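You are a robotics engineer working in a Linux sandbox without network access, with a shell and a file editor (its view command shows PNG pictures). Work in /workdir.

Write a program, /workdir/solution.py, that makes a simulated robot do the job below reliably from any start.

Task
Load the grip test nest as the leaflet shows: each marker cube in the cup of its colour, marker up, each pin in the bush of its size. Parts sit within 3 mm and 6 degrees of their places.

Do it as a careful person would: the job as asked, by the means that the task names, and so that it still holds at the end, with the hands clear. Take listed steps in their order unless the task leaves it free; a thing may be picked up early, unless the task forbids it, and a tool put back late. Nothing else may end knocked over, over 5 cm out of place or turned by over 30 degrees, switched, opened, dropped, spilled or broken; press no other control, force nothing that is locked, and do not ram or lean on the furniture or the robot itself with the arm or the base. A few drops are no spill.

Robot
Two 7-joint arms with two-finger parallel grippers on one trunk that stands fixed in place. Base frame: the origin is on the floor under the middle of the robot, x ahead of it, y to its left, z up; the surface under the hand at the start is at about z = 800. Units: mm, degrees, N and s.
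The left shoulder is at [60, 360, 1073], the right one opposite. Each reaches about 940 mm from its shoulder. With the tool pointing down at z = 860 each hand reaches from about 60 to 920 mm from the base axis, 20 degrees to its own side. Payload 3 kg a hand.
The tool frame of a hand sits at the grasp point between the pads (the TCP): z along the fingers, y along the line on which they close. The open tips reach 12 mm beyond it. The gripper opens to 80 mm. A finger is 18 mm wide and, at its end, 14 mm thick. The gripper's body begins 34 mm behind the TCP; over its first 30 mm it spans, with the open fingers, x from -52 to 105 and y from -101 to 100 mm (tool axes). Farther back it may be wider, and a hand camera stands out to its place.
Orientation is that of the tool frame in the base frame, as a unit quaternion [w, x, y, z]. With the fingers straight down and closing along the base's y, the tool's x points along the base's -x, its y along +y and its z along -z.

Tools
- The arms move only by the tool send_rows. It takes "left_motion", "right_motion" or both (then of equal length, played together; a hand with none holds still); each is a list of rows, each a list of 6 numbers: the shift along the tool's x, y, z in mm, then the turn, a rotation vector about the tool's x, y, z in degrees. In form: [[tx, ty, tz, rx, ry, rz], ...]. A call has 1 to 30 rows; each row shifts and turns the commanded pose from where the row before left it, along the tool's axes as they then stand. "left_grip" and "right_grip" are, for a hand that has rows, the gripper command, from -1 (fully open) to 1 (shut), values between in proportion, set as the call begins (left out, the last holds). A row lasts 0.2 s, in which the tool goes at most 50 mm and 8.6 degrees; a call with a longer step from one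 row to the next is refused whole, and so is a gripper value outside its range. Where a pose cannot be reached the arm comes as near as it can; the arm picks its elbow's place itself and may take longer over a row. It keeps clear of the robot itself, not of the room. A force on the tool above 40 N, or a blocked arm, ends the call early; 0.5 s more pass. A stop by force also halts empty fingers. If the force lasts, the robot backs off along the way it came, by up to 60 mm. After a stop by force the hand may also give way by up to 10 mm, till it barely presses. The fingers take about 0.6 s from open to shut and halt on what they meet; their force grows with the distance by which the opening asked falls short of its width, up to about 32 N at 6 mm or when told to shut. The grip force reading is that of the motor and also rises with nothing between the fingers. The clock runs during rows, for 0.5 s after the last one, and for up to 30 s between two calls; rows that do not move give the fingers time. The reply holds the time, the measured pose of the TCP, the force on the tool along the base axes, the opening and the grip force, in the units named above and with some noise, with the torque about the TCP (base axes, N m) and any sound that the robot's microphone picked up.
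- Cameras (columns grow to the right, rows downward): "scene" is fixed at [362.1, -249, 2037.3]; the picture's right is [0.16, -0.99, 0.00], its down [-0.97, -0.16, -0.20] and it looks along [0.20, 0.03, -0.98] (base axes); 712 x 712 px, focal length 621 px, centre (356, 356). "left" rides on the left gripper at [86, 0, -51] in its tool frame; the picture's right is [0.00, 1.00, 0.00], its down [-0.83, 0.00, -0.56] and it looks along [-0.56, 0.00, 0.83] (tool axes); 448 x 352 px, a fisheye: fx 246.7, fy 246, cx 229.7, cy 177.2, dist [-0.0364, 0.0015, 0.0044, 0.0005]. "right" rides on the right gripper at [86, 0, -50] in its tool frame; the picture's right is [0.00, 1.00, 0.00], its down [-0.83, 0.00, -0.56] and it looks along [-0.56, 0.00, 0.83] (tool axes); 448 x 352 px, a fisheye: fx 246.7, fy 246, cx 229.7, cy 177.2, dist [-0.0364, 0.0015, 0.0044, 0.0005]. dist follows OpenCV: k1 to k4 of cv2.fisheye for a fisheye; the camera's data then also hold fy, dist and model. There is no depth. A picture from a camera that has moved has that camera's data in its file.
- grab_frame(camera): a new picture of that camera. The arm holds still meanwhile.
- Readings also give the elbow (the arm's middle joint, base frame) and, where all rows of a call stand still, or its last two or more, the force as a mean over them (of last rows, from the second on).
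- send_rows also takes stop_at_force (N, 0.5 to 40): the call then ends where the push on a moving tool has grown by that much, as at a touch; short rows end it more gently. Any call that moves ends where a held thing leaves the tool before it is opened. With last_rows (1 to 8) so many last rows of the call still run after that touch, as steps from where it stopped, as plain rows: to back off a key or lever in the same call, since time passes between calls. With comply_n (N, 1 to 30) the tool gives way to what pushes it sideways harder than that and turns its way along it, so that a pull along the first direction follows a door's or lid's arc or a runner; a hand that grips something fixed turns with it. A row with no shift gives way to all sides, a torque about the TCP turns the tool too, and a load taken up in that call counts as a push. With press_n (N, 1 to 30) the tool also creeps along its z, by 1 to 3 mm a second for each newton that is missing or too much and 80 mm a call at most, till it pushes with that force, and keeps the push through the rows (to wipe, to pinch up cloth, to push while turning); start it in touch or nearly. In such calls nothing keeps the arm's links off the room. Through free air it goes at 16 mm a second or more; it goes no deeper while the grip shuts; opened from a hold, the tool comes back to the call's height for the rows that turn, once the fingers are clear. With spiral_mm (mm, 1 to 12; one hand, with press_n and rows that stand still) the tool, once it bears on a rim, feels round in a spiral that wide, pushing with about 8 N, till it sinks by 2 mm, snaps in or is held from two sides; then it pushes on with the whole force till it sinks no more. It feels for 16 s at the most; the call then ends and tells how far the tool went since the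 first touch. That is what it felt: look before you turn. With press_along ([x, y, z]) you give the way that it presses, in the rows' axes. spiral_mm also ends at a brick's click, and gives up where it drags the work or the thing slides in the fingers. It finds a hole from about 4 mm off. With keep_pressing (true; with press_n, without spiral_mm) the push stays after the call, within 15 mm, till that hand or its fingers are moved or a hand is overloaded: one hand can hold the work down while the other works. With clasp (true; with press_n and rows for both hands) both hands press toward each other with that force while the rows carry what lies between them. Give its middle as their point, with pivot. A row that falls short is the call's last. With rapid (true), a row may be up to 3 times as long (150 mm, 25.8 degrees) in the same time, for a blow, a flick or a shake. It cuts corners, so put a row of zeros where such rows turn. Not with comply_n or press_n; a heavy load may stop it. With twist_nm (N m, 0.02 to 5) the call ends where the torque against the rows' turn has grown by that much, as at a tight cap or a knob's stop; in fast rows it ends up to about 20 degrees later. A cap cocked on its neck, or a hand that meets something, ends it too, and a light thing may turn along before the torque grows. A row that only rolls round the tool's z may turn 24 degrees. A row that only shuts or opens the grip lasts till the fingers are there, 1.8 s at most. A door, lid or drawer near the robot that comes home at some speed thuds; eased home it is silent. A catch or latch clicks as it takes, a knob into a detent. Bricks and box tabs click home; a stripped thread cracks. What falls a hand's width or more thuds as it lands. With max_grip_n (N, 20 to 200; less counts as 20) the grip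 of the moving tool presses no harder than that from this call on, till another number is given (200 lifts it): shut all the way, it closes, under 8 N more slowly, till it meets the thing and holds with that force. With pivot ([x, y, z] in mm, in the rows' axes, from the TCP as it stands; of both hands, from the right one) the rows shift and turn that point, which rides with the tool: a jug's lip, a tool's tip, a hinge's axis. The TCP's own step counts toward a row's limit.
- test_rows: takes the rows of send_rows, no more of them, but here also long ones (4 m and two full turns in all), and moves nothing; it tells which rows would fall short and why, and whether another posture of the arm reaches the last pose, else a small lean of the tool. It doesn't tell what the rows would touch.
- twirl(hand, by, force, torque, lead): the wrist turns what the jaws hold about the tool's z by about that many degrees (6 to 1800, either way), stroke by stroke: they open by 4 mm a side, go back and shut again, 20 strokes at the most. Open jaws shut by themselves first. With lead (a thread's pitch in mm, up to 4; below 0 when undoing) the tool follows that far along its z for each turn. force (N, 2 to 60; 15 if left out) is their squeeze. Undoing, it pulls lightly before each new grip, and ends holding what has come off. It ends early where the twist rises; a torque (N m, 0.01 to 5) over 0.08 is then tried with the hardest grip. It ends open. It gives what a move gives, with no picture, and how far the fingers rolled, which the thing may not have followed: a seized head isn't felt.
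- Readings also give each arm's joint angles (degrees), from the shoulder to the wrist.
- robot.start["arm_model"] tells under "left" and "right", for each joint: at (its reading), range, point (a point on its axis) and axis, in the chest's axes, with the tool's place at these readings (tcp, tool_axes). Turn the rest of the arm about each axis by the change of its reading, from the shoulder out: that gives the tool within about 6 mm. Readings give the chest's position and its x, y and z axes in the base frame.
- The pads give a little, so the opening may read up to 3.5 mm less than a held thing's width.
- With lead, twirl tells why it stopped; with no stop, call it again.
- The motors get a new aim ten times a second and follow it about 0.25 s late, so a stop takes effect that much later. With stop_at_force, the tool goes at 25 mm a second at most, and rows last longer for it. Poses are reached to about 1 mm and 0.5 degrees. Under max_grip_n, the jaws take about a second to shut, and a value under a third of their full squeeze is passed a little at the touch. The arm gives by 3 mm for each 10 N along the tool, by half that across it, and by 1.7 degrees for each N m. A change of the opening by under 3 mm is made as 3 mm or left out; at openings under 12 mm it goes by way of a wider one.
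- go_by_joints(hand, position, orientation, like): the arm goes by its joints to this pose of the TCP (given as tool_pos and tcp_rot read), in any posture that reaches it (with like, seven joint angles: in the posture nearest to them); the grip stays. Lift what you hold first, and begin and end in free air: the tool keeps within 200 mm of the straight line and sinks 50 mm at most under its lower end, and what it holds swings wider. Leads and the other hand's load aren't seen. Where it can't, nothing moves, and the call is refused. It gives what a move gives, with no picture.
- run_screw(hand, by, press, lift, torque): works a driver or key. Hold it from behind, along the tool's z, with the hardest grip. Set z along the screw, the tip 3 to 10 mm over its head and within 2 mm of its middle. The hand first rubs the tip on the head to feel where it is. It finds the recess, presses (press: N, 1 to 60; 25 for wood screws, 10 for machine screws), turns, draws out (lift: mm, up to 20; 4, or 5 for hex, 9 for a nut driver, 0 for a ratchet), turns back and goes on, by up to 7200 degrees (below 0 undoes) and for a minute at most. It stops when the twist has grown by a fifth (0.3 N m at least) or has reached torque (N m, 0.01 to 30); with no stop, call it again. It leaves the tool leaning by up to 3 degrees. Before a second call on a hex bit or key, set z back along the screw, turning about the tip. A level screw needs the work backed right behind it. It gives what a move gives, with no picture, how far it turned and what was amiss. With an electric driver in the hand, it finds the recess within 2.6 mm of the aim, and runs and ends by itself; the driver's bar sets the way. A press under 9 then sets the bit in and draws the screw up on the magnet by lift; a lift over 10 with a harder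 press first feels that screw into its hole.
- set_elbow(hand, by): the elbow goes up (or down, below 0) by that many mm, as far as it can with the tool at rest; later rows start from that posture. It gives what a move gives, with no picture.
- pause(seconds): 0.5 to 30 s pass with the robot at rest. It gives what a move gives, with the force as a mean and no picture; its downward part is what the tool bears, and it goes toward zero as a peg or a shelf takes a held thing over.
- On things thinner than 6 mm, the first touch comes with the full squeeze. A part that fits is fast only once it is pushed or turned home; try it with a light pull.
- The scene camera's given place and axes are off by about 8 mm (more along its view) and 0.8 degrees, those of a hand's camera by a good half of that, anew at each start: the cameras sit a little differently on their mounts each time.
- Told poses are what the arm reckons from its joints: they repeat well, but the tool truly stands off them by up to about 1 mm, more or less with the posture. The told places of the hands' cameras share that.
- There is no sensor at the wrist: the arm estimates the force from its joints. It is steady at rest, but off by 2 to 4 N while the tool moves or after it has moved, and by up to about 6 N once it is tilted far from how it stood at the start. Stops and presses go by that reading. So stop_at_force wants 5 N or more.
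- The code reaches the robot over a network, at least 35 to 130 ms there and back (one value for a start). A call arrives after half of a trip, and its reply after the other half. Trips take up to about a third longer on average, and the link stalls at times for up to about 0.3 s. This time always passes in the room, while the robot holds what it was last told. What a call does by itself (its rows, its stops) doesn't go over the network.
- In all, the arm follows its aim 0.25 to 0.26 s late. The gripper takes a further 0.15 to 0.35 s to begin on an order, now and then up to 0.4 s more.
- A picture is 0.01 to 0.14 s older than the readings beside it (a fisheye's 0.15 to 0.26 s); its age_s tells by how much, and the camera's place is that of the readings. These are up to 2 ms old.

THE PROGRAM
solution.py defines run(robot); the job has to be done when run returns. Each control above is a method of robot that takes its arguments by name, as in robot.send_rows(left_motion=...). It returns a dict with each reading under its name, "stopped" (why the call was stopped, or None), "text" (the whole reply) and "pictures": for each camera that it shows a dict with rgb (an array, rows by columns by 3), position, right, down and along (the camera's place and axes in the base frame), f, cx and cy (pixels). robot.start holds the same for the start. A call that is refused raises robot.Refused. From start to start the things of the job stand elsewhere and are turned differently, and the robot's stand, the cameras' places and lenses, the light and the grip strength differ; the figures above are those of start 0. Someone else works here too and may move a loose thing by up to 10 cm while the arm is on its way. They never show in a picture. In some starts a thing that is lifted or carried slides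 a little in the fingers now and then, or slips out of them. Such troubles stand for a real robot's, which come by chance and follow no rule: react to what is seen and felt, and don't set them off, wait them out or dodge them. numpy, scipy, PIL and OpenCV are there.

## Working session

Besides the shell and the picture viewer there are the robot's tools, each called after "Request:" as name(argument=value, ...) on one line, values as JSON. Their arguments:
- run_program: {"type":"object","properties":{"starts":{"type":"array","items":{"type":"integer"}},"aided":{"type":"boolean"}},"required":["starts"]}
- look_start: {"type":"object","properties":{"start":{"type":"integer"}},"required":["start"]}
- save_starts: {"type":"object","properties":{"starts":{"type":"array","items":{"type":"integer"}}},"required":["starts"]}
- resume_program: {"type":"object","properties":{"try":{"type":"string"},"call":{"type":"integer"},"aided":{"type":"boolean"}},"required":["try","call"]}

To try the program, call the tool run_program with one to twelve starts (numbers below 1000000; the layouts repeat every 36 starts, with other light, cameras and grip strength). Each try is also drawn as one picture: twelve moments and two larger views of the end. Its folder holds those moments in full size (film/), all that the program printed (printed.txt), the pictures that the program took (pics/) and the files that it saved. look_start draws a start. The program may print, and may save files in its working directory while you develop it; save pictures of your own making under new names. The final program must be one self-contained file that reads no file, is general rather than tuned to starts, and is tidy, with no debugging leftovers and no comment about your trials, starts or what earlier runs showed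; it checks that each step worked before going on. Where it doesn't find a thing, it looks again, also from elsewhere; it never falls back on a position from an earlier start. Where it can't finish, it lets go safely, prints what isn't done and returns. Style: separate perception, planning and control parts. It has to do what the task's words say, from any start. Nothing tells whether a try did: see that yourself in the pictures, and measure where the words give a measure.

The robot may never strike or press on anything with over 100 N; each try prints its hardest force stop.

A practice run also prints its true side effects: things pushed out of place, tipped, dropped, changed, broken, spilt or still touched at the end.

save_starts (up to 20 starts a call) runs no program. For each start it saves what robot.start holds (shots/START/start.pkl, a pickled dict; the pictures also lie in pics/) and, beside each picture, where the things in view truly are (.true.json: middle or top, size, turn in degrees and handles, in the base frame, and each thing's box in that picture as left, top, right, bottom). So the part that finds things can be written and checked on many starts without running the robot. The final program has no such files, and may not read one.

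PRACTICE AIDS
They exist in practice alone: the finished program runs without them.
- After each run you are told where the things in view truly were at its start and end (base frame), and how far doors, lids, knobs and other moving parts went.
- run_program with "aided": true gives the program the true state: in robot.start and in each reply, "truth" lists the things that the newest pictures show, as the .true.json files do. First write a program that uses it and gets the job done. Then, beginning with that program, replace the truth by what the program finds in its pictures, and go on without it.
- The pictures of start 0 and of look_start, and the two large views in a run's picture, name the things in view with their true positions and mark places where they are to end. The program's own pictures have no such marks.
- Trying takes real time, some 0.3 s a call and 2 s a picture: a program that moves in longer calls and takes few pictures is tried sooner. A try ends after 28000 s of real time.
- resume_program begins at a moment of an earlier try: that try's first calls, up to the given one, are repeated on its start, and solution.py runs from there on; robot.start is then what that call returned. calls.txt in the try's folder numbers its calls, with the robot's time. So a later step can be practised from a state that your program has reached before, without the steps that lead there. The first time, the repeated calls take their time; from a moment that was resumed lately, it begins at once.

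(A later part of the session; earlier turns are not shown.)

Request:
run_program(starts=[30,16,31,5])

```text
start 30: the program ran to its end; ended at 553 s after 332 calls; force stops 0; side effects: none; picture: runs/007_start30/film.png
truly, at the start (base frame, mm): grip test nest middle [778.0, -338.0, 827.0], turned -105.0 degrees; blue marker cube middle [857.0, -795.0, 819.0], turned -93.0 degrees; green marker cube middle [692.0, 11.0, 827.0], turned -97.0 degrees; orange marker cube middle [757.0, 3.0, 827.0], turned -97.0 degrees; red marker cube middle [700.0, 77.0, 827.0], turned -98.0 degrees; yellow marker cube middle [765.0, 69.0, 827.0], turned -98.0 degrees; copper pin middle [828.0, 221.0, 836.0], turned -104.0 degrees; steel pin middle [838.0, 262.0, 836.0], turned -104.0 degrees; brass pin middle [848.0, 303.0, 836.0], turned -104.0 degrees; chequered calibration board middle [705.0, 235.0, 807.0], turned -86.0 degrees; parts scale tare button middle [664.0, 385.0, 819.0], slid to -0.0 (shut 0.0, open 2.0); blank sheet middle [792.0, -328.0, 800.0], its own corners [[643.0, -223.0, 800.0], [643.0, -433.0, 800.0], [940.0, -433.0, 800.0], [940.0, -223.0, 800.0]], 100% lying open; cube rack middle [724.0, 7.0, 811.0], turned -97.0 degrees; pin block middle [838.0, 262.0, 815.0], turned -104.0 degrees; parts scale middle [750.0, 440.0, 809.0], turned -90.0 degrees
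truly, at the end (base frame, mm): grip test nest middle [786.0, -326.0, 827.0], turned -110.0 degrees; blue marker cube middle [762.0, -316.0, 861.0], turned -65.0 degrees; green marker cube middle [726.0, -239.0, 831.0], turned -95.0 degrees; orange marker cube middle [684.0, -353.0, 831.0], turned -140.0 degrees; red marker cube middle [799.0, -394.0, 845.0], turned -110.0 degrees; yellow marker cube middle [840.0, -280.0, 845.0], turned -80.0 degrees; copper pin middle [829.0, 221.0, 836.0], turned -102.0 degrees; steel pin middle [882.0, -361.0, 838.0], turned 159.0 degrees; brass pin middle [862.0, -417.0, 838.0], turned 178.0 degrees
truly, parts that move: parts scale tare button slides from 0 (shut) to 2 (open) mm: -0 at the start, -0 to -0 on the way, -0 at the end; console power switch turns from -12 (shut) to 12 (open) degrees: 12 at the start, 12 to 12 on the way, 12 at the end; clear button slides from 0 (shut) to 3 (open) mm: -0 at the start, -0 to -0 on the way, -0 at the end; red stop button slides from 0 (shut) to 8 (open) mm: 0 at the start, 0 to 0 on the way, 0 at the end; scan button slides from 0 (shut) to 3 (open) mm: -0 at the start, -0 to -0 on the way, -0 at the end; calibrate button slides from 0 (shut) to 3 (open) mm: -0 at the start, -0 to -0 on the way, -0 at the end
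orange: it did not go all the way down
copper: it slipped out of the fingers
copper was not found
not done: ['copper']

start 16: the program ran to its end; ended at 497 s after 304 calls; force stops 0; side effects: none; picture: runs/007_start16/film.png
truly, at the start (base frame, mm): grip test nest middle [744.0, -382.0, 827.0], turned -119.0 degrees; blue marker cube middle [807.0, -845.0, 819.0], turned -93.0 degrees; green marker cube middle [572.0, -84.0, 827.0], turned -95.0 degrees; orange marker cube middle [638.0, -89.0, 827.0], turned -95.0 degrees; red marker cube middle [578.0, -18.0, 827.0], turned -96.0 degrees; yellow marker cube middle [644.0, -24.0, 827.0], turned -96.0 degrees; copper pin middle [828.0, 171.0, 836.0], turned -78.0 degrees; steel pin middle [819.0, 212.0, 836.0], turned -78.0 degrees; brass pin middle [810.0, 253.0, 836.0], turned -78.0 degrees; chequered calibration board middle [655.0, 185.0, 807.0], turned -86.0 degrees; parts scale tare button middle [614.0, 335.0, 819.0], slid to -0.0 (shut 0.0, open 2.0); pin block middle [819.0, 212.0, 815.0], turned -78.0 degrees; cube rack middle [605.0, -87.0, 811.0], turned -95.0 degrees; blank sheet middle [742.0, -378.0, 800.0], its own corners [[593.0, -273.0, 800.0], [593.0, -483.0, 800.0], [890.0, -483.0, 800.0], [890.0, -273.0, 800.0]], 100% lying open; parts scale middle [700.0, 390.0, 809.0], turned -90.0 degrees; red stop button middle [985.0, 95.0, 870.0], slid to 0.0 (shut 0.0, open 8.0)
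truly, at the end (base frame, mm): grip test nest middle [742.0, -384.0, 827.0], turned -116.0 degrees; blue marker cube middle [719.0, -373.0, 861.0], turned -71.0 degrees; green marker cube middle [690.0, -292.0, 831.0], turned -101.0 degrees; orange marker cube middle [637.0, -402.0, 831.0], turned -145.0 degrees; red marker cube middle [747.0, -455.0, 845.0], turned -116.0 degrees; yellow marker cube middle [800.0, -344.0, 845.0], turned -86.0 degrees; copper pin middle [860.0, -374.0, 838.0], turned -122.0 degrees; steel pin middle [834.0, -428.0, 838.0], turned -114.0 degrees; brass pin middle [808.0, -483.0, 838.0], turned -176.0 degrees
truly, parts that move: parts scale tare button slides from 0 (shut) to 2 (open) mm: -0 at the start, -0 to -0 on the way, -0 at the end; red stop button slides from 0 (shut) to 8 (open) mm: 0 at the start, 0 to 0 on the way, 0 at the end; scan button slides from 0 (shut) to 3 (open) mm: -0 at the start, -0 to -0 on the way, -0 at the end; console power switch turns from -12 (shut) to 12 (open) degrees: 12 at the start, 12 to 12 on the way, 12 at the end; clear button slides from 0 (shut) to 3 (open) mm: -0 at the start, -0 to -0 on the way, -0 at the end; calibrate button slides from 0 (shut) to 3 (open) mm: -0 at the start, -0 to -0 on the way, -0 at the end; clamp wheel turns from 0 (shut) to 360 (open) degrees: 350 at the start, 350 to 350 on the way, 350 at the end
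steel: it did not go all the way down
not done: []

start 31: the program ran to its end; ended at 574 s after 368 calls; force stops 0; side effects: none; picture: runs/007_start31/film.png
truly, at the start (base frame, mm): grip test nest middle [655.0, -428.0, 827.0], turned -90.0 degrees; blue marker cube middle [757.0, -895.0, 819.0], turned -93.0 degrees; green marker cube middle [522.0, -92.0, 827.0], turned -124.0 degrees; orange marker cube middle [577.0, -128.0, 827.0], turned -124.0 degrees; red marker cube middle [559.0, -37.0, 827.0], turned -125.0 degrees; yellow marker cube middle [614.0, -73.0, 827.0], turned -125.0 degrees; copper pin middle [760.0, 121.0, 836.0], turned -92.0 degrees; steel pin middle [762.0, 163.0, 836.0], turned -92.0 degrees; brass pin middle [763.0, 205.0, 836.0], turned -92.0 degrees; cube rack middle [550.0, -110.0, 811.0], turned -124.0 degrees; chequered calibration board middle [605.0, 135.0, 807.0], turned -86.0 degrees; parts scale tare button middle [564.0, 285.0, 819.0], slid to -0.0 (shut 0.0, open 2.0); pin block middle [762.0, 163.0, 815.0], turned -92.0 degrees; parts scale middle [650.0, 340.0, 809.0], turned -90.0 degrees; blank sheet middle [692.0, -428.0, 800.0], its own corners [[543.0, -323.0, 800.0], [543.0, -533.0, 800.0], [840.0, -533.0, 800.0], [840.0, -323.0, 800.0]], 100% lying open; sponge middle [840.0, 350.0, 816.0]
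truly, at the end (base frame, mm): grip test nest middle [657.0, -433.0, 827.0], turned -86.0 degrees; blue marker cube middle [632.0, -434.0, 861.0], turned -41.0 degrees; green marker cube middle [566.0, -378.0, 831.0], turned -71.0 degrees; orange marker cube middle [575.0, -500.0, 831.0], turned -116.0 degrees; red marker cube middle [696.0, -490.0, 845.0], turned -86.0 degrees; yellow marker cube middle [687.0, -369.0, 845.0], turned -56.0 degrees; copper pin middle [755.0, -365.0, 838.0], turned 84.0 degrees; steel pin middle [759.0, -425.0, 838.0], turned 139.0 degrees; brass pin middle [764.0, -485.0, 838.0], turned -177.0 degrees
truly, parts that move: parts scale tare button slides from 0 (shut) to 2 (open) mm: -0 at the start, -0 to -0 on the way, -0 at the end; red stop button slides from 0 (shut) to 8 (open) mm: 0 at the start, 0 to 0 on the way, 0 at the end; small spray bottle trigger turns from 0 (shut) to 20 (open) degrees: -0 at the start, -0 to -0 on the way, -0 at the end; console power switch turns from -12 (shut) to 12 (open) degrees: 12 at the start, 12 to 12 on the way, 12 at the end; clear button slides from 0 (shut) to 3 (open) mm: -0 at the start, -0 to -0 on the way, -0 at the end; scan button slides from 0 (shut) to 3 (open) mm: -0 at the start, -0 to -0 on the way, -0 at the end; calibrate button slides from 0 (shut) to 3 (open) mm: -0 at the start, -0 to -0 on the way, -0 at the end; clamp wheel turns from 0 (shut) to 360 (open) degrees: 350 at the start, 350 to 350 on the way, 350 at the end
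blue: it slipped out of the fingers
blue: the way is out of the right arm's reach
blue: the way is out of the right arm's reach
yellow: it slipped out of the fingers
green: it slipped out of the fingers
copper: it slipped out of the fingers
copper: the fingers did not close on it squarely
not done: []

start 5: the program ran to its end; ended at 525 s after 309 calls; force stops 0; side effects: none; picture: runs/007_start5/film.png
truly, at the start (base frame, mm): grip test nest middle [667.0, -203.0, 827.0], turned -82.0 degrees; blue marker cube middle [757.0, -695.0, 819.0], turned -93.0 degrees; green marker cube middle [729.0, 83.0, 827.0], turned -85.0 degrees; orange marker cube middle [794.0, 89.0, 827.0], turned -85.0 degrees; red marker cube middle [723.0, 149.0, 827.0], turned -86.0 degrees; yellow marker cube middle [789.0, 155.0, 827.0], turned -86.0 degrees; copper pin middle [737.0, 288.0, 836.0], turned -115.0 degrees; steel pin middle [755.0, 326.0, 836.0], turned -115.0 degrees; brass pin middle [773.0, 364.0, 836.0], turned -115.0 degrees; chequered calibration board middle [605.0, 335.0, 807.0], turned -86.0 degrees; pin block middle [755.0, 326.0, 815.0], turned -115.0 degrees; parts scale tare button middle [564.0, 485.0, 819.0], slid to -0.0 (shut 0.0, open 2.0); blank sheet middle [692.0, -228.0, 800.0], its own corners [[543.0, -123.0, 800.0], [543.0, -333.0, 800.0], [840.0, -333.0, 800.0], [840.0, -123.0, 800.0]], 100% lying open; parts scale middle [650.0, 540.0, 809.0], turned -90.0 degrees; cube rack middle [761.0, 86.0, 811.0], turned -85.0 degrees; red stop button middle [935.0, 245.0, 870.0], slid to 0.0 (shut 0.0, open 8.0)
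truly, at the end (base frame, mm): grip test nest middle [665.0, -205.0, 827.0], turned -82.0 degrees; blue marker cube middle [639.0, -208.0, 861.0], turned -37.0 degrees; green marker cube middle [570.0, -157.0, 831.0], turned -67.0 degrees; orange marker cube middle [587.0, -277.0, 831.0], turned -112.0 degrees; red marker cube middle [708.0, -259.0, 845.0], turned -82.0 degrees; yellow marker cube middle [691.0, -140.0, 845.0], turned -52.0 degrees; copper pin middle [758.0, -131.0, 838.0], turned -173.0 degrees; steel pin middle [755.0, 315.0, 836.0], turned -116.0 degrees; brass pin middle [775.0, -250.0, 838.0], turned 173.0 degrees; parts scale tare button middle [564.0, 485.0, 819.0], slid to -0.0 (shut 0.0, open 2.0)
truly, parts that move: parts scale tare button slides from 0 (shut) to 2 (open) mm: -0 at the start, -0 to -0 on the way, -0 at the end; red stop button slides from 0 (shut) to 8 (open) mm: 0 at the start, 0 to 0 on the way, 0 at the end; scan button slides from 0 (shut) to 3 (open) mm: -0 at the start, -0 to -0 on the way, -0 at the end; console power switch turns from -12 (shut) to 12 (open) degrees: 12 at the start, 12 to 12 on the way, 12 at the end; calibrate button slides from 0 (shut) to 3 (open) mm: -0 at the start, -0 to -0 on the way, -0 at the end; clear button slides from 0 (shut) to 3 (open) mm: -0 at the start, -0 to -0 on the way, -0 at the end; camera dial turns from -45 (shut) to 45 (open) degrees: -45 at the start, -45 to -45 on the way, -45 at the end
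steel: it slipped out of the fingers
steel was not found
not done: ['copper', 'steel']
```

```bash
cd /workdir && ls runs/007_start30 && grep -v '^#' runs/007_start30/log.txt | cut -c1-170 | head -230
```

```text
calls.txt
film
film.png
log.txt
pics
printed.txt
rec.pkl
solution.py
   sight bench 1 [ 979.51 -637.13  800.  ] y-90.5 t0.0 m0.88 n69  0.2s
   sight nest 1 [ 778.95 -319.4   800.  ] y-106.0 t0.0 m0.95 n377  0.9s
   sight rack 1 [729.63  27.23 800.01] y-97.9 t0.0 m0.89 n146  0.5s
   sight pin block 1 [848.   286.14 800.  ] y-104.2 t0.0 m0.89 n150  0.2s
   sight nest 1 [ 779.28 -338.29  798.45] y-105.6 t0.0 m0.86 n341 d [  0.33 -18.88  -1.55   0.    -0.     0.37] 0.4s
   sight nest 1 [ 779.23 -336.11  798.31] y-105.7 t0.0 m0.83 n327 d [  0.28 -16.71  -1.68   0.     0.     0.26] 0.1s
   sight nest 1 [ 778.59 -334.83  797.67] y-105.8 t0.0 m0.92 n365 d [ -0.37 -15.43  -2.32   0.     0.     0.15] 0.3s
   sight nest 3 [ 777.4  -336.97  800.  ] y-105.8 t0.0 m0.87 n1014 d [ 0.01 -0.18 -0.    0.    0.01  0.24] 0.4s
   calib True [ 0.11 -0.73 -2.71  0.03 -0.17 -0.31]
   sight yellow 1 [763.89  75.28 838.58] y-97.7 t0.0 m0.86 n93 d [ -7.46 -12.82  11.57  -0.     0.     0.18] 0.1s
   sight yellow 1 [759.05  71.34 840.85] y-97.8 t0.0 m0.81 n74 d [-12.3  -16.76  13.84  -0.     0.     0.06] 0.1s
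   sight yellow 1 [762.45  66.33 838.05] y-98.0 t0.0 m0.85 n92 d [ -8.9  -21.76  11.04  -0.     0.    -0.16] 0.1s
   sight rack 3 [726.05   8.27 799.92] y-96.7 t0.0 m0.93 n420 d [ 1.23 -1.08 -0.08 -0.   -0.    1.13] 0.1s
   sight yellow 3 [766.73  70.03 826.96] y-97.5 t0.0 m0.97 n238 d [ 0.17  0.08  0.03  0.    0.   -0.76] 0.2s
   sight rack 3 [726.05   8.27 799.92] y-96.7 t0.0 m0.93 n421 d [ 0. -0. -0. -0.  0.  0.] 0.1s
   sight red 3 [700.98  77.72 826.95] y-97.6 t0.0 m0.97 n224 d [-0.04  0.04  0.03  0.    0.   -0.82] 0.2s
   sight rack 3 [726.05   8.27 799.92] y-96.7 t0.0 m0.93 n421 d [-0. -0.  0. -0. -0. -0.] 0.1s
   sight green 3 [693.28  12.07 826.97] y-96.9 t0.0 m0.93 n214 d [ 0.   -0.07  0.05  0.    0.   -0.18] 0.2s
   sight rack 3 [726.05   8.27 799.92] y-96.7 t0.0 m0.93 n421 d [ 0.  0.  0. -0.  0.  0.] 0.1s
   sight orange 3 [759.09   4.32 826.98] y-96.9 t0.0 m0.98 n236 d [ 0.27 -0.09  0.06  0.    0.   -0.16] 0.2s
   calib True [ 0.22 -0.32 14.13  0.3   0.24 -0.08]
   sight nest 1 [ 778.95 -319.41  800.  ] y-106.0 t0.0 m0.95 n377 d [ 1.53 17.67  0.03  0.04 -0.11 -0.51] 0.1s
   calib scene [-1.59  3.86 -5.49 -0.46  0.53 -0.52]
   sight bench 1 [ 982.35 -654.92  800.  ] y-90.1 t0.0 m0.92 n72 d [  2.84 -17.79   0.    -0.     0.     0.34] 0.1s
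   sight rack 1 [725.63   7.73 800.  ] y-97.5 t0.0 m0.90 n145 d [-0.42 -0.54  0.08  0.    0.   -0.79] 0.0s
   sight pin block 1 [839.81 261.32 800.  ] y-104.0 t0.0 m0.83 n162 d [ -8.19 -24.82  -0.    -0.     0.     0.22] 0.2s
   sight blue 1 [ 855.   -794.35  819.  ] y-92.6 t0.0 m0.70 n73  0.1s
   sight bench 1 [ 982.35 -654.92  800.  ] y-90.1 t0.0 m0.92 n72 d [-0. -0.  0. -0. -0.  0.] 0.0s
   sight nest 1 [ 777.79 -336.92  800.  ] y-105.5 t0.0 m0.96 n382 d [ 0.37  0.16  0.03  0.04 -0.11 -0.05] 0.1s
   sight rack 1 [725.67   7.72 800.  ] y-97.5 t0.0 m0.88 n142 d [ 0.03 -0.02 -0.    0.   -0.    0.06] 0.0s
   sight pin block 1 [840.01 261.35 800.  ] y-104.0 t0.0 m0.84 n173 d [ 0.21  0.03  0.    0.   -0.   -0.03] 0.1s
PLAN blue right seat=True cost 13.7 0.0s
   sight blue 1 [ 856.94 -794.44  820.34] y-93.1 t0.0 m0.91 n60 d [ 1.94 -0.09  1.34 -0.   -0.01 -0.5 ] 0.1s
   held blue [-4.57  1.11 13.55] d [-0.12  1.11  0.23  0.03 -0.06  0.09] m0.91 n60 0.2s
   sight nest 1 [ 777.23 -336.91  800.18] y-105.3 t0.1 m0.93 n237 d [-0.19  0.17  0.21 -0.    0.01  0.16] 0.1s
   held blue [-4.59  1.1  13.55] d [-0.02 -0.01  0.    0.01 -0.04  0.03] m0.91 n60 0.1s
   sight nest 1 [ 777.37 -337.11  800.31] y-105.4 t0.1 m0.92 n241 d [ 0.14 -0.2   0.14  0.03 -0.06 -0.03] 0.1s
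   sight nest 1 [ 776.97 -336.71  800.7 ] y-105.4 t0.3 m0.87 n209 d [-0.4   0.4   0.38  0.09  0.24 -0.  ] 0.1s
   sight blue 1 [ 752.53 -329.45  862.41] y-60.2 t0.1 m0.91 n60 d [-0.16  0.58  0.58 -0.16 -0.25  0.17] 0.1s
   CHECK blue [0.84 0.34]
   sight bench 1 [ 982.33 -654.92  800.  ] y-90.1 t0.0 m0.92 n72 d [-0.01 -0.    0.   -0.   -0.    0.  ] 0.0s
   sight nest 1 [ 777.8  -336.72  800.  ] y-105.6 t0.0 m0.94 n340 d [ 0.83 -0.02 -0.7  -0.07 -0.29 -0.2 ] 0.1s
   sight rack 1 [725.66   7.73 800.  ] y-97.5 t0.0 m0.87 n141 d [ 0.03 -0.01 -0.    0.   -0.    0.05] 0.1s
   sight pin block 1 [840.76 263.94 800.  ] y-104.1 t0.0 m0.87 n142 d [ 0.95  2.62  0.   -0.    0.   -0.12] 0.1s
PLAN yellow left seat=False cost 14.0 0.2s
   sight rack 1 [726.66   6.19 798.98] y-96.4 t0.1 m0.90 n88 d [ 1.02 -1.55 -1.02  0.04  0.06  1.12] 0.1s
   sight yellow 1 [766.44  68.07 827.38] y-97.5 t0.0 m0.92 n81 d [-0.38  0.26  1.38 -0.06 -0.06 -0.44] 0.1s
   held yellow [-0.4  -0.45 14.45] d [-0.41 -0.45  0.92 -0.03  0.57 -0.46] m0.94 n93 0.2s
PLAN yellow right seat=True cost 0.7 0.3s
   sight yellow 1 [ 518.37 -117.75  819.28] y-90.9 t0.0 m0.94 n93 d [-1.63  2.25  0.28  0.   -0.04 -0.91] 0.1s
   held yellow [-0.5   1.13 11.17] d [ 0.61  1.13 -0.05  0.18  0.03 -0.13] m0.94 n93 0.3s
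   sight nest 1 [ 777.55 -336.35  800.5 ] y-105.0 t0.2 m0.88 n228 d [ 0.58  0.35 -0.2   0.03 -0.12  0.39] 0.1s
   held yellow [-0.38  1.15 11.12] d [ 0.13  0.02 -0.05 -0.06  0.05 -0.15] m0.92 n91 0.2s
   sight nest 1 [ 777.12 -335.89  800.59] y-105.3 t0.1 m0.91 n162 d [-0.43  0.47  0.09 -0.08 -0.1  -0.3 ] 0.1s
   sight nest 1 [ 777.2  -336.12  800.13] y-105.3 t0.3 m0.88 n207 d [ 0.08 -0.24 -0.46 -0.    0.19 -0.07] 0.2s
   sight yellow 1 [ 827.99 -286.22  845.06] y-75.3 t0.1 m0.85 n74 d [ 0.21  0.48  0.14 -0.02 -0.11  0.02] 0.1s
   CHECK yellow [0.55 0.12]
   sight bench 1 [ 982.34 -654.91  800.  ] y-90.1 t0.0 m0.92 n72 d [-0.01  0.01  0.   -0.   -0.   -0.  ] 0.0s
   sight nest 1 [ 777.76 -336.78  800.  ] y-105.6 t0.0 m0.91 n299 d [ 0.56 -0.66 -0.13 -0.02 -0.26 -0.22] 0.1s
   sight rack 1 [725.66   7.71 800.  ] y-97.5 t0.0 m0.88 n149 d [-0.99  1.52  1.02 -0.04 -0.06 -1.08] 0.1s
   sight pin block 1 [840.05 261.6  800.  ] y-104.0 t0.0 m0.83 n160 d [ 0.24  0.29  0.    0.   -0.   -0.03] 0.1s
PLAN red right seat=True cost 3.2 0.2s
   sight rack 1 [724.31   8.01 799.79] y-97.5 t0.1 m0.87 n69 d [-2.35  1.82  0.81 -0.11 -0.01 -1.06] 0.1s
   sight red 1 [700.16  77.5  827.88] y-98.4 t0.0 m0.93 n80 d [-0.08  0.23  0.96  0.07 -0.07 -0.32] 0.1s
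   held red [ 0.8   1.23 11.45] d [ 0.66  1.23  0.43 -0.15 -0.13  0.38] m0.94 n91 0.3s
   sight nest 1 [ 777.33 -336.51  800.2 ] y-105.5 t0.2 m0.95 n215 d [ 0.13 -0.39  0.07  0.03 -0.06 -0.14] 0.2s
   held red [ 0.92  1.23 11.45] d [ 0.12 -0.01  0.    0.01  0.16  0.13] m0.92 n89 0.3s
   sight nest 1 [ 777.72 -336.26  800.52] y-105.5 t0.2 m0.90 n146 d [ 0.39  0.25  0.32  0.01 -0.01  0.01] 0.1s
   sight nest 1 [ 778.06 -336.55  800.29] y-105.3 t0.2 m0.92 n198 d [ 0.33 -0.28 -0.23 -0.09  0.03  0.19] 0.1s
   sight red 1 [ 797.26 -404.04  845.58] y-105.2 t0.4 m0.80 n70 d [ 0.85  0.68  0.33 -0.11 -0.57  0.06] 0.1s
   CHECK red [1.14 0.58]
   sight bench 1 [ 982.35 -654.93  800.  ] y-90.2 t0.0 m0.92 n72 d [ 0.   -0.01  0.   -0.   -0.   -0.01] 0.0s
   sight nest 1 [ 778.01 -336.82  800.  ] y-105.5 t0.0 m0.90 n258 d [-0.05 -0.27 -0.29  0.03 -0.23 -0.21] 0.1s
   sight rack 1 [725.65   7.66 800.  ] y-97.5 t0.0 m0.90 n156 d [ 1.34 -0.35  0.21  0.07 -0.04 -0.01] 0.1s
   sight pin block 1 [839.98 261.37 800.  ] y-104.0 t0.0 m0.85 n174 d [ 0.17  0.05 -0.   -0.   -0.   -0.02] 0.1s
PLAN green right seat=True cost 4.5 0.3s
   sight rack 1 [724.4    7.89 799.45] y-97.4 t0.1 m0.92 n115 d [ 0.1  -0.12 -0.35 -0.01 -0.03  0.02] 0.1s
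   sight green 1 [691.71  12.01 827.55] y-97.6 t0.0 m0.92 n79 d [-0.45  0.21  1.08  0.08 -0.03 -0.35] 0.1s
   held green [ 0.71  1.17 14.93] d [0.3  1.17 0.08 0.01 0.23 0.28] m0.94 n91 0.2s
   sight nest 1 [ 777.36 -336.84  800.18] y-105.3 t0.3 m0.93 n144 d [-0.7  -0.29 -0.11 -0.13  0.03 -0.03] 0.1s
   held green [ 0.95  1.18 14.86] d [ 0.24  0.02 -0.07 -0.02  0.22  0.1 ] m0.90 n88 0.2s
   sight nest 1 [ 777.81 -336.43  800.09] y-105.3 t0.3 m0.86 n43 d [ 0.45  0.41 -0.09 -0.12 -0.24  0.05] 0.1s
   sight nest 1 [ 778.42 -337.05  800.69] y-105.6 t0.3 m0.86 n82 d [ 0.61 -0.63  0.6   0.16  0.29 -0.32] 0.1s
   sight green 1 [ 711.86 -254.98  832.4 ] y-90.5 t0.6 m0.77 n66 d [ 0.22  0.03  0.51  0.66 -0.44  0.1 ] 0.1s
   CHECK green [0.55 0.8 ]
   sight bench 1 [ 982.33 -654.92  800.  ] y-90.1 t0.0 m0.92 n72 d [-0.02  0.    0.   -0.   -0.    0.  ] 0.0s
   sight nest 1 [ 778.96 -337.01  800.  ] y-105.8 t0.0 m0.87 n215 d [ 0.54  0.05 -0.69  0.12 -0.32 -0.23] 0.1s
   sight rack 1 [725.64   7.61 800.  ] y-97.5 t0.0 m0.92 n165 d [ 1.23 -0.27  0.55  0.08 -0.02 -0.03] 0.0s
   sight pin block 1 [839.9  261.28 800.  ] y-103.8 t0.0 m0.86 n160 d [ 0.09 -0.04 -0.   -0.   -0.    0.13] 0.0s
PLAN orange right seat=True cost 3.5 0.1s
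   sight rack 1 [724.36   7.81 799.4 ] y-97.5 t0.2 m0.94 n122 d [-0.05 -0.07 -0.04 -0.09 -0.   -0.04] 0.1s
   sight orange 1 [757.11   3.25 827.58] y-97.4 t0.0 m0.93 n82 d [-0.26 -0.2   1.17  0.17 -0.01 -0.13] 0.1s
   held orange [ 0.23  1.1  11.09] d [-0.23  1.1   0.07  0.34  0.1  -0.09] m0.94 n93 0.2s
   sight nest 1 [ 778.61 -336.82  800.29] y-105.5 t0.2 m0.85 n125 d [ 0.19  0.24 -0.4   0.22 -0.13  0.03] 0.1s
   held orange [ 0.35  1.13 11.09] d [ 0.12  0.04 -0.   -0.11  0.18 -0.02] m0.91 n90 0.2s
   sight nest 1 [ 778.76 -336.72  799.97] y-105.6 t0.1 m0.80 n52 d [ 0.15  0.09 -0.32 -0.08 -0.13 -0.05] 0.1s
SETBACK it did not go all the way down
   held orange [ 0.24  1.1  11.1 ] d [-0.11 -0.03  0.01  0.1  -0.09  0.05] m0.94 n93 0.2s
   sight nest 1 [ 778.66 -337.24  800.37] y-105.5 t0.2 m0.83 n122 d [-0.11 -0.52  0.4   0.    0.1   0.06] 0.1s
   held orange [ 0.35  1.13 11.09] d [ 0.11  0.02 -0.01 -0.07  0.11 -0.01] m0.91 n90 0.2s
   sight nest 1 [ 778.91 -337.35  800.14] y-105.7 t0.0 m0.79 n51 d [ 0.25 -0.11 -0.23 -0.06 -0.17 -0.14] 0.1s
   sight nest 1 [ 778.76 -336.65  799.98] y-105.5 t0.4 m0.81 n69 d [-0.15  0.71 -0.15  0.07  0.45  0.16] 0.1s
   sight orange 1 [ 679.87 -372.63  831.71] y-135.7 t0.2 m0.81 n70 d [ 0.53 -0.32 -0.02 -0.25 -0.52 -0.23] 0.1s
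   CHECK orange [0.62 0.62]
   sight bench 1 [ 982.34 -654.93  800.  ] y-90.1 t0.0 m0.92 n72 d [-0.   -0.01  0.   -0.   -0.    0.  ] 0.0s
   sight nest 1 [ 778.83 -337.16  800.  ] y-105.7 t0.0 m0.84 n177 d [ 0.07 -0.51  0.02 -0.04 -0.45 -0.22] 0.1s
   sight rack 1 [725.63   7.6  800.  ] y-97.5 t0.0 m0.91 n170 d [ 1.28 -0.21  0.6   0.17 -0.01  0.01] 0.1s
   sight pin block 1 [841.19 264.85 800.  ] y-104.1 t0.0 m0.91 n174 d [ 1.38  3.53 -0.   -0.   -0.   -0.15] 0.1s
PLAN copper left seat=False cost 10.5 0.2s
   sight pin block 1 [839.18 263.19 799.2 ] y-102.9 t0.2 m0.77 n112 d [-0.62  1.88 -0.8   0.02  0.24  1.11] 0.1s
   sight copper 1 [830.24 222.39 835.61] y-102.9 t0.1 m0.83 n40 d [ 0.25  0.16  0.38  0.05 -0.18 -0.  ] 0.0s
SETBACK it slipped out of the fingers
   sight bench 1 [ 982.34 -654.93  800.  ] y-90.2 t0.0 m0.92 n72 d [-0.01 -0.01  0.   -0.   -0.   -0.01] 0.0s
   sight nest 1 [ 778.86 -337.19  800.  ] y-105.7 t0.0 m0.84 n178 d [ 0.1  -0.54  0.02 -0.04 -0.45 -0.21] 0.1s
   sight rack 1 [725.63   7.59 800.  ] y-97.5 t0.0 m0.92 n171 d [ 1.28 -0.22  0.6   0.17 -0.01  0.02] 0.0s
   sight pin block 1 [840.06 261.6  800.  ] y-104.0 t0.0 m0.82 n132 d [ 0.88 -1.59  0.8  -0.02 -0.24 -1.19] 0.0s
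   DISCOVER copper [840.52 234.66 818.  ] False  7.6s
   DISCOVER copper [861.83 313.32 818.  ] False  7.3s
   DISCOVER copper [ 201.  -428.1  818. ] False  4.7s
   DISCOVER copper [ 321.16 -548.88  818.  ] False  6.3s
   DISCOVER copper [830.  222.8 818. ] False  5.4s
   sight bench 1 [ 982.35 -654.93  800.  ] y-90.2 t0.0 m0.92 n72 d [-0.   -0.01  0.    0.    0.   -0.02] 0.0s
   sight nest 1 [ 778.85 -337.21  800.  ] y-105.7 t0.0 m0.84 n178 d [ 0.09 -0.56  0.01 -0.04 -0.45 -0.2 ] 0.1s
   sight rack 1 [725.64   7.6  800.  ] y-97.5 t0.0 m0.91 n169 d [ 1.28 -0.21  0.6   0.17 -0.01  0.02] 0.0s
   sight pin block 1 [839.91 261.33 800.  ] y-104.0 t0.0 m0.83 n132 d [ 0.73 -1.86  0.8  -0.02 -0.24 -1.19] 0.0s
PLAN steel left seat=False cost 10.6 0.2s
   sight pin block 1 [840.17 262.03 798.47] y-102.7 t0.1 m0.83 n126 d [ 0.99 -1.17 -0.72 -0.12 -0.23  0.16] 0.0s
   sight steel 1 [838.87 261.23 835.97] y-102.7 t0.1 m0.80 n39 d [-1.3  -0.85  1.49  0.07 -0.07  0.  ] 0.0s
   held steel [-2.46 -0.43 14.75] d [-2.71 -0.43  0.32 -0.25  1.23 -0.  ] m0.83 n30 0.2s
PLAN steel right seat=True cost 1.4 0.4s
   sight steel 1 [520.02 -17.3  829.1 ] y-174.7 t0.1 m0.84 n60 d [ 0.02  2.7  -0.9   0.08 -0.1  -0.  ] 0.0s
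   held steel [ 2.86  1.15 13.45] d [ 0.03  1.15  0.05 -0.18  0.    0.04] m0.59 n27 0.1s
   sight nest 1 [ 778.24 -335.9   799.84] y-105.6 t0.2 m0.89 n127 d [-0.52  0.74 -0.14 -0.1  -0.29 -0.12] 0.1s
   held steel [ 2.95  1.12 13.54] d [ 0.09 -0.03  0.09  0.02  0.   -0.  ] m0.63 n29 0.2s
   sight nest 1 [ 778.69 -335.42  800.27] y-105.7 t0.1 m0.77 n98 d [ 0.45  0.48  0.43  0.11 -0.07 -0.1 ] 0.1s
   sight nest 1 [ 776.57 -335.65  801.13] y-105.7 t0.5 m0.89 n107 d [-2.12 -0.22  0.86 -0.1   0.45 -0.01] 0.1s
   sight steel 1 [ 877.46 -363.06  836.64] y164.3 t1.2 m0.67 n34 d [ 1.93  0.36 -1.59  0.39 -1.63  0.  ] 0.0s
   CHECK steel [2.53 1.68]
   sight bench 1 [ 982.34 -654.92  800.  ] y-90.1 t0.0 m0.92 n72 d [-0.01 -0.    0.   -0.   -0.   -0.  ] 0.0s
   sight nest 1 [ 777.22 -337.    800.  ] y-105.9 t0.0 m0.85 n160 d [ 0.65 -1.35 -1.13  0.04 -0.53 -0.1 ] 0.1s
   sight rack 1 [725.64   7.6  800.  ] y-97.5 t0.0 m0.91 n169 d [ 1.28 -0.21  0.6   0.17 -0.01  0.01] 0.1s
   sight pin block 1 [840.19 261.48 800.  ] y-103.8 t0.0 m0.91 n81 d [ 0.02 -0.55  1.53  0.1  -0.02 -1.14] 0.0s
PLAN brass left seat=False cost 11.2 0.2s
   sight pin block 1 [840.08 261.98 797.31] y-103.3 t0.1 m0.81 n94 d [-0.09 -0.05 -1.16  0.23  0.   -0.63] 0.1s
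   sight brass 1 [847.81 302.54 835.7 ] y-103.3 t0.1 m0.70 n34 d [-1.96 -0.23  2.3  -0.25 -0.08 -0.  ] 0.0s
   held brass [-2.8  -0.34 14.19] d [-2.93 -0.34  0.5  -0.31  0.31  0.  ] m0.82 n28 0.2s
PLAN brass right seat=True cost 1.4 0.3s
   sight brass 1 [518.17 -17.5  829.47] y-145.0 t0.2 m0.81 n58 d [-1.83  2.5  -0.53  0.16 -0.07 -0.  ] 0.0s
   held brass [ 2.29  1.17 13.57] d [-0.01  1.17 -0.08  0.09  0.   -0.02] m0.71 n38 0.2s
   sight nest 1 [ 777.21 -335.5   800.75] y-105.8 t0.2 m0.88 n110 d [ 0.64  0.14 -0.38  0.   -0.36 -0.08] 0.1s
   held brass [ 3.64  1.15 12.11] d [ 1.36 -0.02 -1.47 -0.02  1.45  0.01] m0.83 n40 0.2s
   sight nest 1 [ 777.45 -335.56  800.41] y-105.7 t0.3 m0.79 n86 d [ 0.24 -0.05 -0.34  0.2   0.03  0.11] 0.1s
right_elbow: [366.9, -382.0, 1181.0]
right joints allow a turn about the tool's z of: [140.0, -220.0]
the right tool went since the first touch: [0.6, 4.1, -0.1]
chest position: [-0.6, 0.1, 1073.2]
chest axes: [[1.0, 0.0, 0.0003], [0.0, 1.0, -0.0002], [-0.0003, 0.0002, 1.0]]
   sight nest 1 [ 785.69 -323.71  800.79] y-110.2 t0.4 m0.84 n84 d [ 8.24 11.84  0.38 -0.17  0.25 -4.44] 0.1s
   sight brass 1 [ 864.14 -415.57  837.23] y174.9 t0.2 m0.83 n41 d [ 2.65 -0.22 -0.96  0.16 -0.33  0.01] 0.0s
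   CHECK brass [2.83 0.37]
   sight nest 2 [ 785.75 -324.7   799.61] y-110.2 t0.3 m0.84 n235 d [ 0.06 -0.98 -1.19 -0.06 -0.18 -0.05] 0.2s
   sight blue 2 [ 762.29 -315.2   861.13] y-65.3 t0.4 m0.86 n138 d [ 0.31  0.04 -0.16  0.12 -0.43 -0.29] 0.2s
   CHECK blue [0.78 0.67]
   sight nest 2 [ 785.72 -324.69  799.64] y-110.2 t0.3 m0.84 n235 d [-0.02  0.01  0.03 -0.01  0.03 -0.  ] 0.2s
   sight yellow 2 [ 841.07 -278.99  844.37] y-80.2 t0.2 m0.91 n153 d [ 0.49  0.2  -0.08  0.1  -0.43  0.02] 0.2s
   CHECK yellow [0.99 0.54]
   sight nest 2 [ 785.76 -324.7   799.6 ] y-110.2 t0.3 m0.84 n235 d [ 0.04 -0.01 -0.04  0.01 -0.02  0.01] 0.2s
   sight red 2 [ 799.28 -393.8   844.74] y-110.0 t0.3 m0.86 n151 d [ 0.14 -0.24 -0.19  0.2  -0.04  0.12] 0.2s
   CHECK red [1.12 0.62]
   sight nest 2 [ 785.74 -324.69  799.61] y-110.2 t0.3 m0.84 n236 d [-0.03  0.    0.01  0.    0.01  0.  ] 0.2s
   sight green 2 [ 726.02 -237.35  830.97] y-94.9 t0.2 m0.81 n130 d [ 0.03  0.2  -0.38 -0.66 -0.01  0.21] 0.2s
   CHECK green [0.35 0.59]
   sight nest 2 [ 785.75 -324.69  799.58] y-110.2 t0.3 m0.84 n236 d [ 0.01  0.   -0.03 -0.02 -0.01 -0.01] 0.2s
   sight orange 2 [ 683.9  -352.41  831.43] y-140.5 t0.5 m0.89 n146 d [-0.27 -0.01  0.34  0.27  0.74 -0.07] 0.2s
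   CHECK orange [0.55 0.38]
   sight nest 2 [ 785.74 -324.69  799.59] y-110.2 t0.3 m0.84 n235 d [-0.01 -0.    0.01  0.01  0.01  0.  ] 0.2s
   sight steel 2 [ 883.27 -360.22  837.1 ] y159.8 t1.0 m0.80 n63 d [-0.77 -0.4   1.55 -0.4   0.34  0.  ] 0.1s
   CHECK steel [1.21 1.32]
   sight nest 2 [ 785.74 -324.68  799.61] y-110.2 t0.3 m0.84 n235 d [ 0.    0.01  0.02  0.01 -0.    0.01] 0.2s
   sight brass 2 [ 862.68 -417.07  837.62] y174.8 t0.9 m0.89 n77 d [-1.35 -0.52  1.28 -0.55 -0.72 -0.  ] 0.1s
   CHECK brass [1.54 1.12]
```

View /workdir/runs/007_start30/film.png

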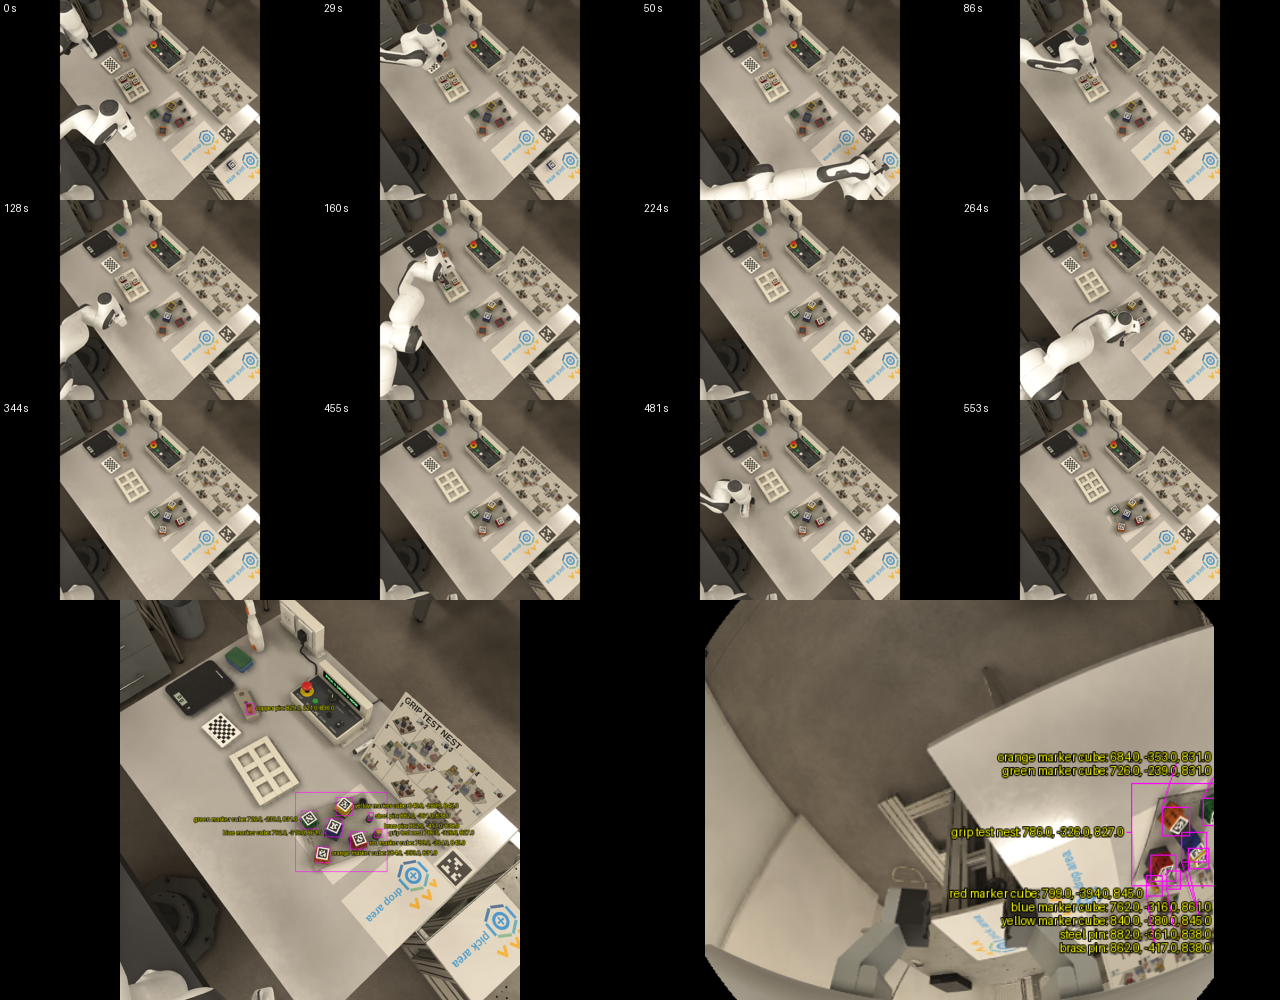

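```bash
cd /workdir && grep -n -B7 -A6 'SETBACK' runs/007_start30/log.txt | cut -c1-210; echo ......; grep -n -B8 -A14 'spiral_mm' runs/007_start30/log.txt | cut -c1-230
```

```text
224-#157 pic right
225-   held orange [ 0.35  1.13 11.09] d [ 0.12  0.04 -0.   -0.11  0.18 -0.02] m0.91 n90 0.2s
226-   sight nest 1 [ 778.76 -336.72  799.97] y-105.6 t0.1 m0.80 n52 d [ 0.15  0.09 -0.32 -0.08 -0.13 -0.05] 0.1s
227-#158 248s r 3 [680.3, -373.1, 861.0] [44.2 -0.2 -0.4] w 37.4 F [-0.1, -0.5, -1.5] q [  2  29  -4 112   3  40 -48]   
228-#159 249s r 3 [680.3, -373.1, 861.0] [44.2 -0.2 -0.4] w 37.4 F [0.0, -0.5, -1.5] q [  2  29  -4 112   3  40 -48]   
229-#160 251s r 9 [680.3, -373.2, 852.7] [44.2 -0.2 -0.4] w 37.4 F [-0.5, 2.4, 0.5] q [  2  30  -4 111   3  39 -48] ['stop_at_force'] stopped in row 6 (right hand): the force on the tool changed 
230-#161 252s r 5 [679.9, -372.9, 877.3] [44.2 -0.2 -0.4] w 37.4 F [-0.9, 1.3, -1.0] q [  2  27  -4 112   3  42 -48]   
231:SETBACK it did not go all the way down
232-#163 254s r 5 [680.1, -372.5, 928.4] [44.7  0.1 -0. ] w 37.4 F [-1.8, 1.1, -0.7] q [  2  22  -4 111   2  47 -47]   
233-#164 pic right
234-   held orange [ 0.24  1.1  11.1 ] d [-0.11 -0.03  0.01  0.1  -0.09  0.05] m0.94 n93 0.2s
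235-   sight nest 1 [ 778.66 -337.24  800.37] y-105.5 t0.2 m0.83 n122 d [-0.11 -0.52  0.4   0.    0.1   0.06] 0.1s
236-#165 256s r 6 [680.2, -373.1, 862.9] [44.2  0.2 -0.4] w 37.4 F [-1.1, 1.2, 1.1] q [  2  29  -3 111   3  41 -47]   
237-#166 258s r 3 [679.5, -374.2, 862.8] [44.2  0.2 -0.4] w 37.4 F [0.4, 0.8, 0.5] q [  2  28  -3 111   3  41 -47]   
--
259-   sight pin block 1 [839.18 263.19 799.2 ] y-102.9 t0.2 m0.77 n112 d [-0.62  1.88 -0.8   0.02  0.24  1.11] 0.1s
260-   sight copper 1 [830.24 222.39 835.61] y-102.9 t0.1 m0.83 n40 d [ 0.25  0.16  0.38  0.05 -0.18 -0.  ] 0.0s
261-#180 277s l 5 [829.5, 222.0, 878.6] [32.4  0.4  0. ] w 33.1 F [0.3, 1.2, 0.8] q [10 58  0 57  0 65 43]   
262-#181 278s l 3 [831.0, 222.2, 877.3] [32.2  0.  -0. ] w 33.1 F [1.1, 1.0, 0.9] q [10 58  0 57  0 65 42]   
263-#182 280s l 10 [830.3, 222.5, 849.5] [32.2  0.  -0. ] w 33.1 F [0.3, -1.1, 0.8] q [10 60  0 57  0 63 42] ['stop_at_force']  
264-#183 283s l 6 [830.3, 222.4, 849.5] [32.2  0.  -0. ] w 20.5 F [0.5, -1.4, 1.0] q [10 60  0 57  0 63 42] ['left_grip']  
265-#184 284s l 5 [830.0, 222.8, 886.0] [32.2 -0.1  0. ] w 0.0 F [1.7, -0.3, -0.5] q [10 57  0 57  0 66 42]  stopped in row 5 (left hand): the held thing left the tool;  
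266:SETBACK it slipped out of the fingers
267-#186 289s l 19 [321.0, 620.9, 1120.5] [29.9 -0.1  0.1] w 0.0 F [0.9, -0.4, -1.3] q [-19 -37 -22 144 -14  72  -3]   
268-#187 pic scene
269-   sight bench 1 [ 982.34 -654.93  800.  ] y-90.2 t0.0 m0.92 n72 d [-0.01 -0.01  0.   -0.   -0.   -0.01] 0.0s
270-   sight nest 1 [ 778.86 -337.19  800.  ] y-105.7 t0.0 m0.84 n178 d [ 0.1  -0.54  0.02 -0.04 -0.45 -0.21] 0.1s
271-   sight rack 1 [725.63   7.59 800.  ] y-97.5 t0.0 m0.92 n171 d [ 1.28 -0.22  0.6   0.17 -0.01  0.02] 0.0s
272-   sight pin block 1 [840.06 261.6  800.  ] y-104.0 t0.0 m0.82 n132 d [ 0.88 -1.59  0.8  -0.02 -0.24 -1.19] 0.0s
......
404-#314 510s r 6 [858.8, -422.0, 881.1] [ -1.  -11.5   0.1] w 16.6 F [-1.4, 0.1, -1.9] q [-4 53  0 68  1 47 -4]   
405-#315 511s r 3 [859.7, -423.0, 882.2] [ -1.  -11.9  -0.3] w 16.6 F [0.5, 1.8, -1.7] q [-4 53  0 68  2 47 -5]   
406-#316 pic right
407-   held brass [ 3.64  1.15 12.11] d [ 1.36 -0.02 -1.47 -0.02  1.45  0.01] m0.83 n40 0.2s
408-   sight nest 1 [ 777.45 -335.56  800.41] y-105.7 t0.3 m0.79 n86 d [ 0.24 -0.05 -0.34  0.2   0.03  0.11] 0.1s
409-#317 513s r 3 [860.2, -422.0, 878.8] [ -1. -13.  -0.] w 16.6 F [-1.4, 0.2, -0.5] q [-4 53  0 69  2 45 -4]   
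410-#318 515s r 3 [861.0, -422.8, 879.3] [ -1.1 -13.3  -0.4] w 16.6 F [-1.3, -0.1, -1.5] q [-5 53  0 69  2 44 -5]   
411-#319 517s r 12 [860.3, -422.0, 870.0] [ -1.1 -13.2  -0.4] w 16.6 F [-0.9, -0.3, -2.9] q [-4 54  0 70  2 44 -5] ['stop_at_force'] stopped in row 6 (right hand): the force on the tool changed 
412:#320 535s r 3 [861.6, -417.3, 851.5] [ -2.2 -13.   -0.4] w 16.6 F [-3.6, 2.6, 7.9] q [-4 56  0 68  2 43 -3] ['press_n', 'spiral_mm', 'press_along']  , 68.3, 1.8, 42.8, -3.0]
413-right_elbow: [366.9, -382.0, 1181.0]
414-right joints allow a turn about the tool's z of: [140.0, -220.0]
415-the right tool went since the first touch: [0.6, 4.1, -0.1]
416-chest position: [-0.6, 0.1, 1073.2]
417-chest axes: [[1.0, 0.0, 0.0003], [0.0, 1.0, -0.0002], [-0.0003, 0.0002, 1.0]]
418-#321 537s r 4 [861.7, -417.1, 851.6] [ -2.5 -12.9  -0.3] w 28.4 F [-0.3, -0.5, 0.8] q [-4 56 -1 68  2 43 -3] ['right_grip']  
419-#322 539s r 7 [860.6, -419.3, 910.7] [ -1.4 -12.9  -0.3] w 28.4 F [-0.1, 0.0, -2.6] q [-4 50  0 69  2 48 -4]   
420-#323 pic right
421-   sight nest 1 [ 785.69 -323.71  800.79] y-110.2 t0.4 m0.84 n84 d [ 8.24 11.84  0.38 -0.17  0.25 -4.44] 0.1s
422-   sight brass 1 [ 864.14 -415.57  837.23] y174.9 t0.2 m0.83 n41 d [ 2.65 -0.22 -0.96  0.16 -0.33  0.01] 0.0s
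423-   CHECK brass [2.83 0.37]
424-#325 542s r 9 [751.0, -298.1, 980.2] [-36.6  -0.1  -0.3] w 28.4 F [0.1, 0.6, -2.1] q [10 30 -6 89  4 60 40]   
425-#326 pic right
426-#328 546s r 14 [754.4, -353.6, 979.8] [42.6  0.3  0. ] w 28.4 F [-0.2, 1.3, 1.4] q [ -3  31   5  89  -3  61 -40]   
```

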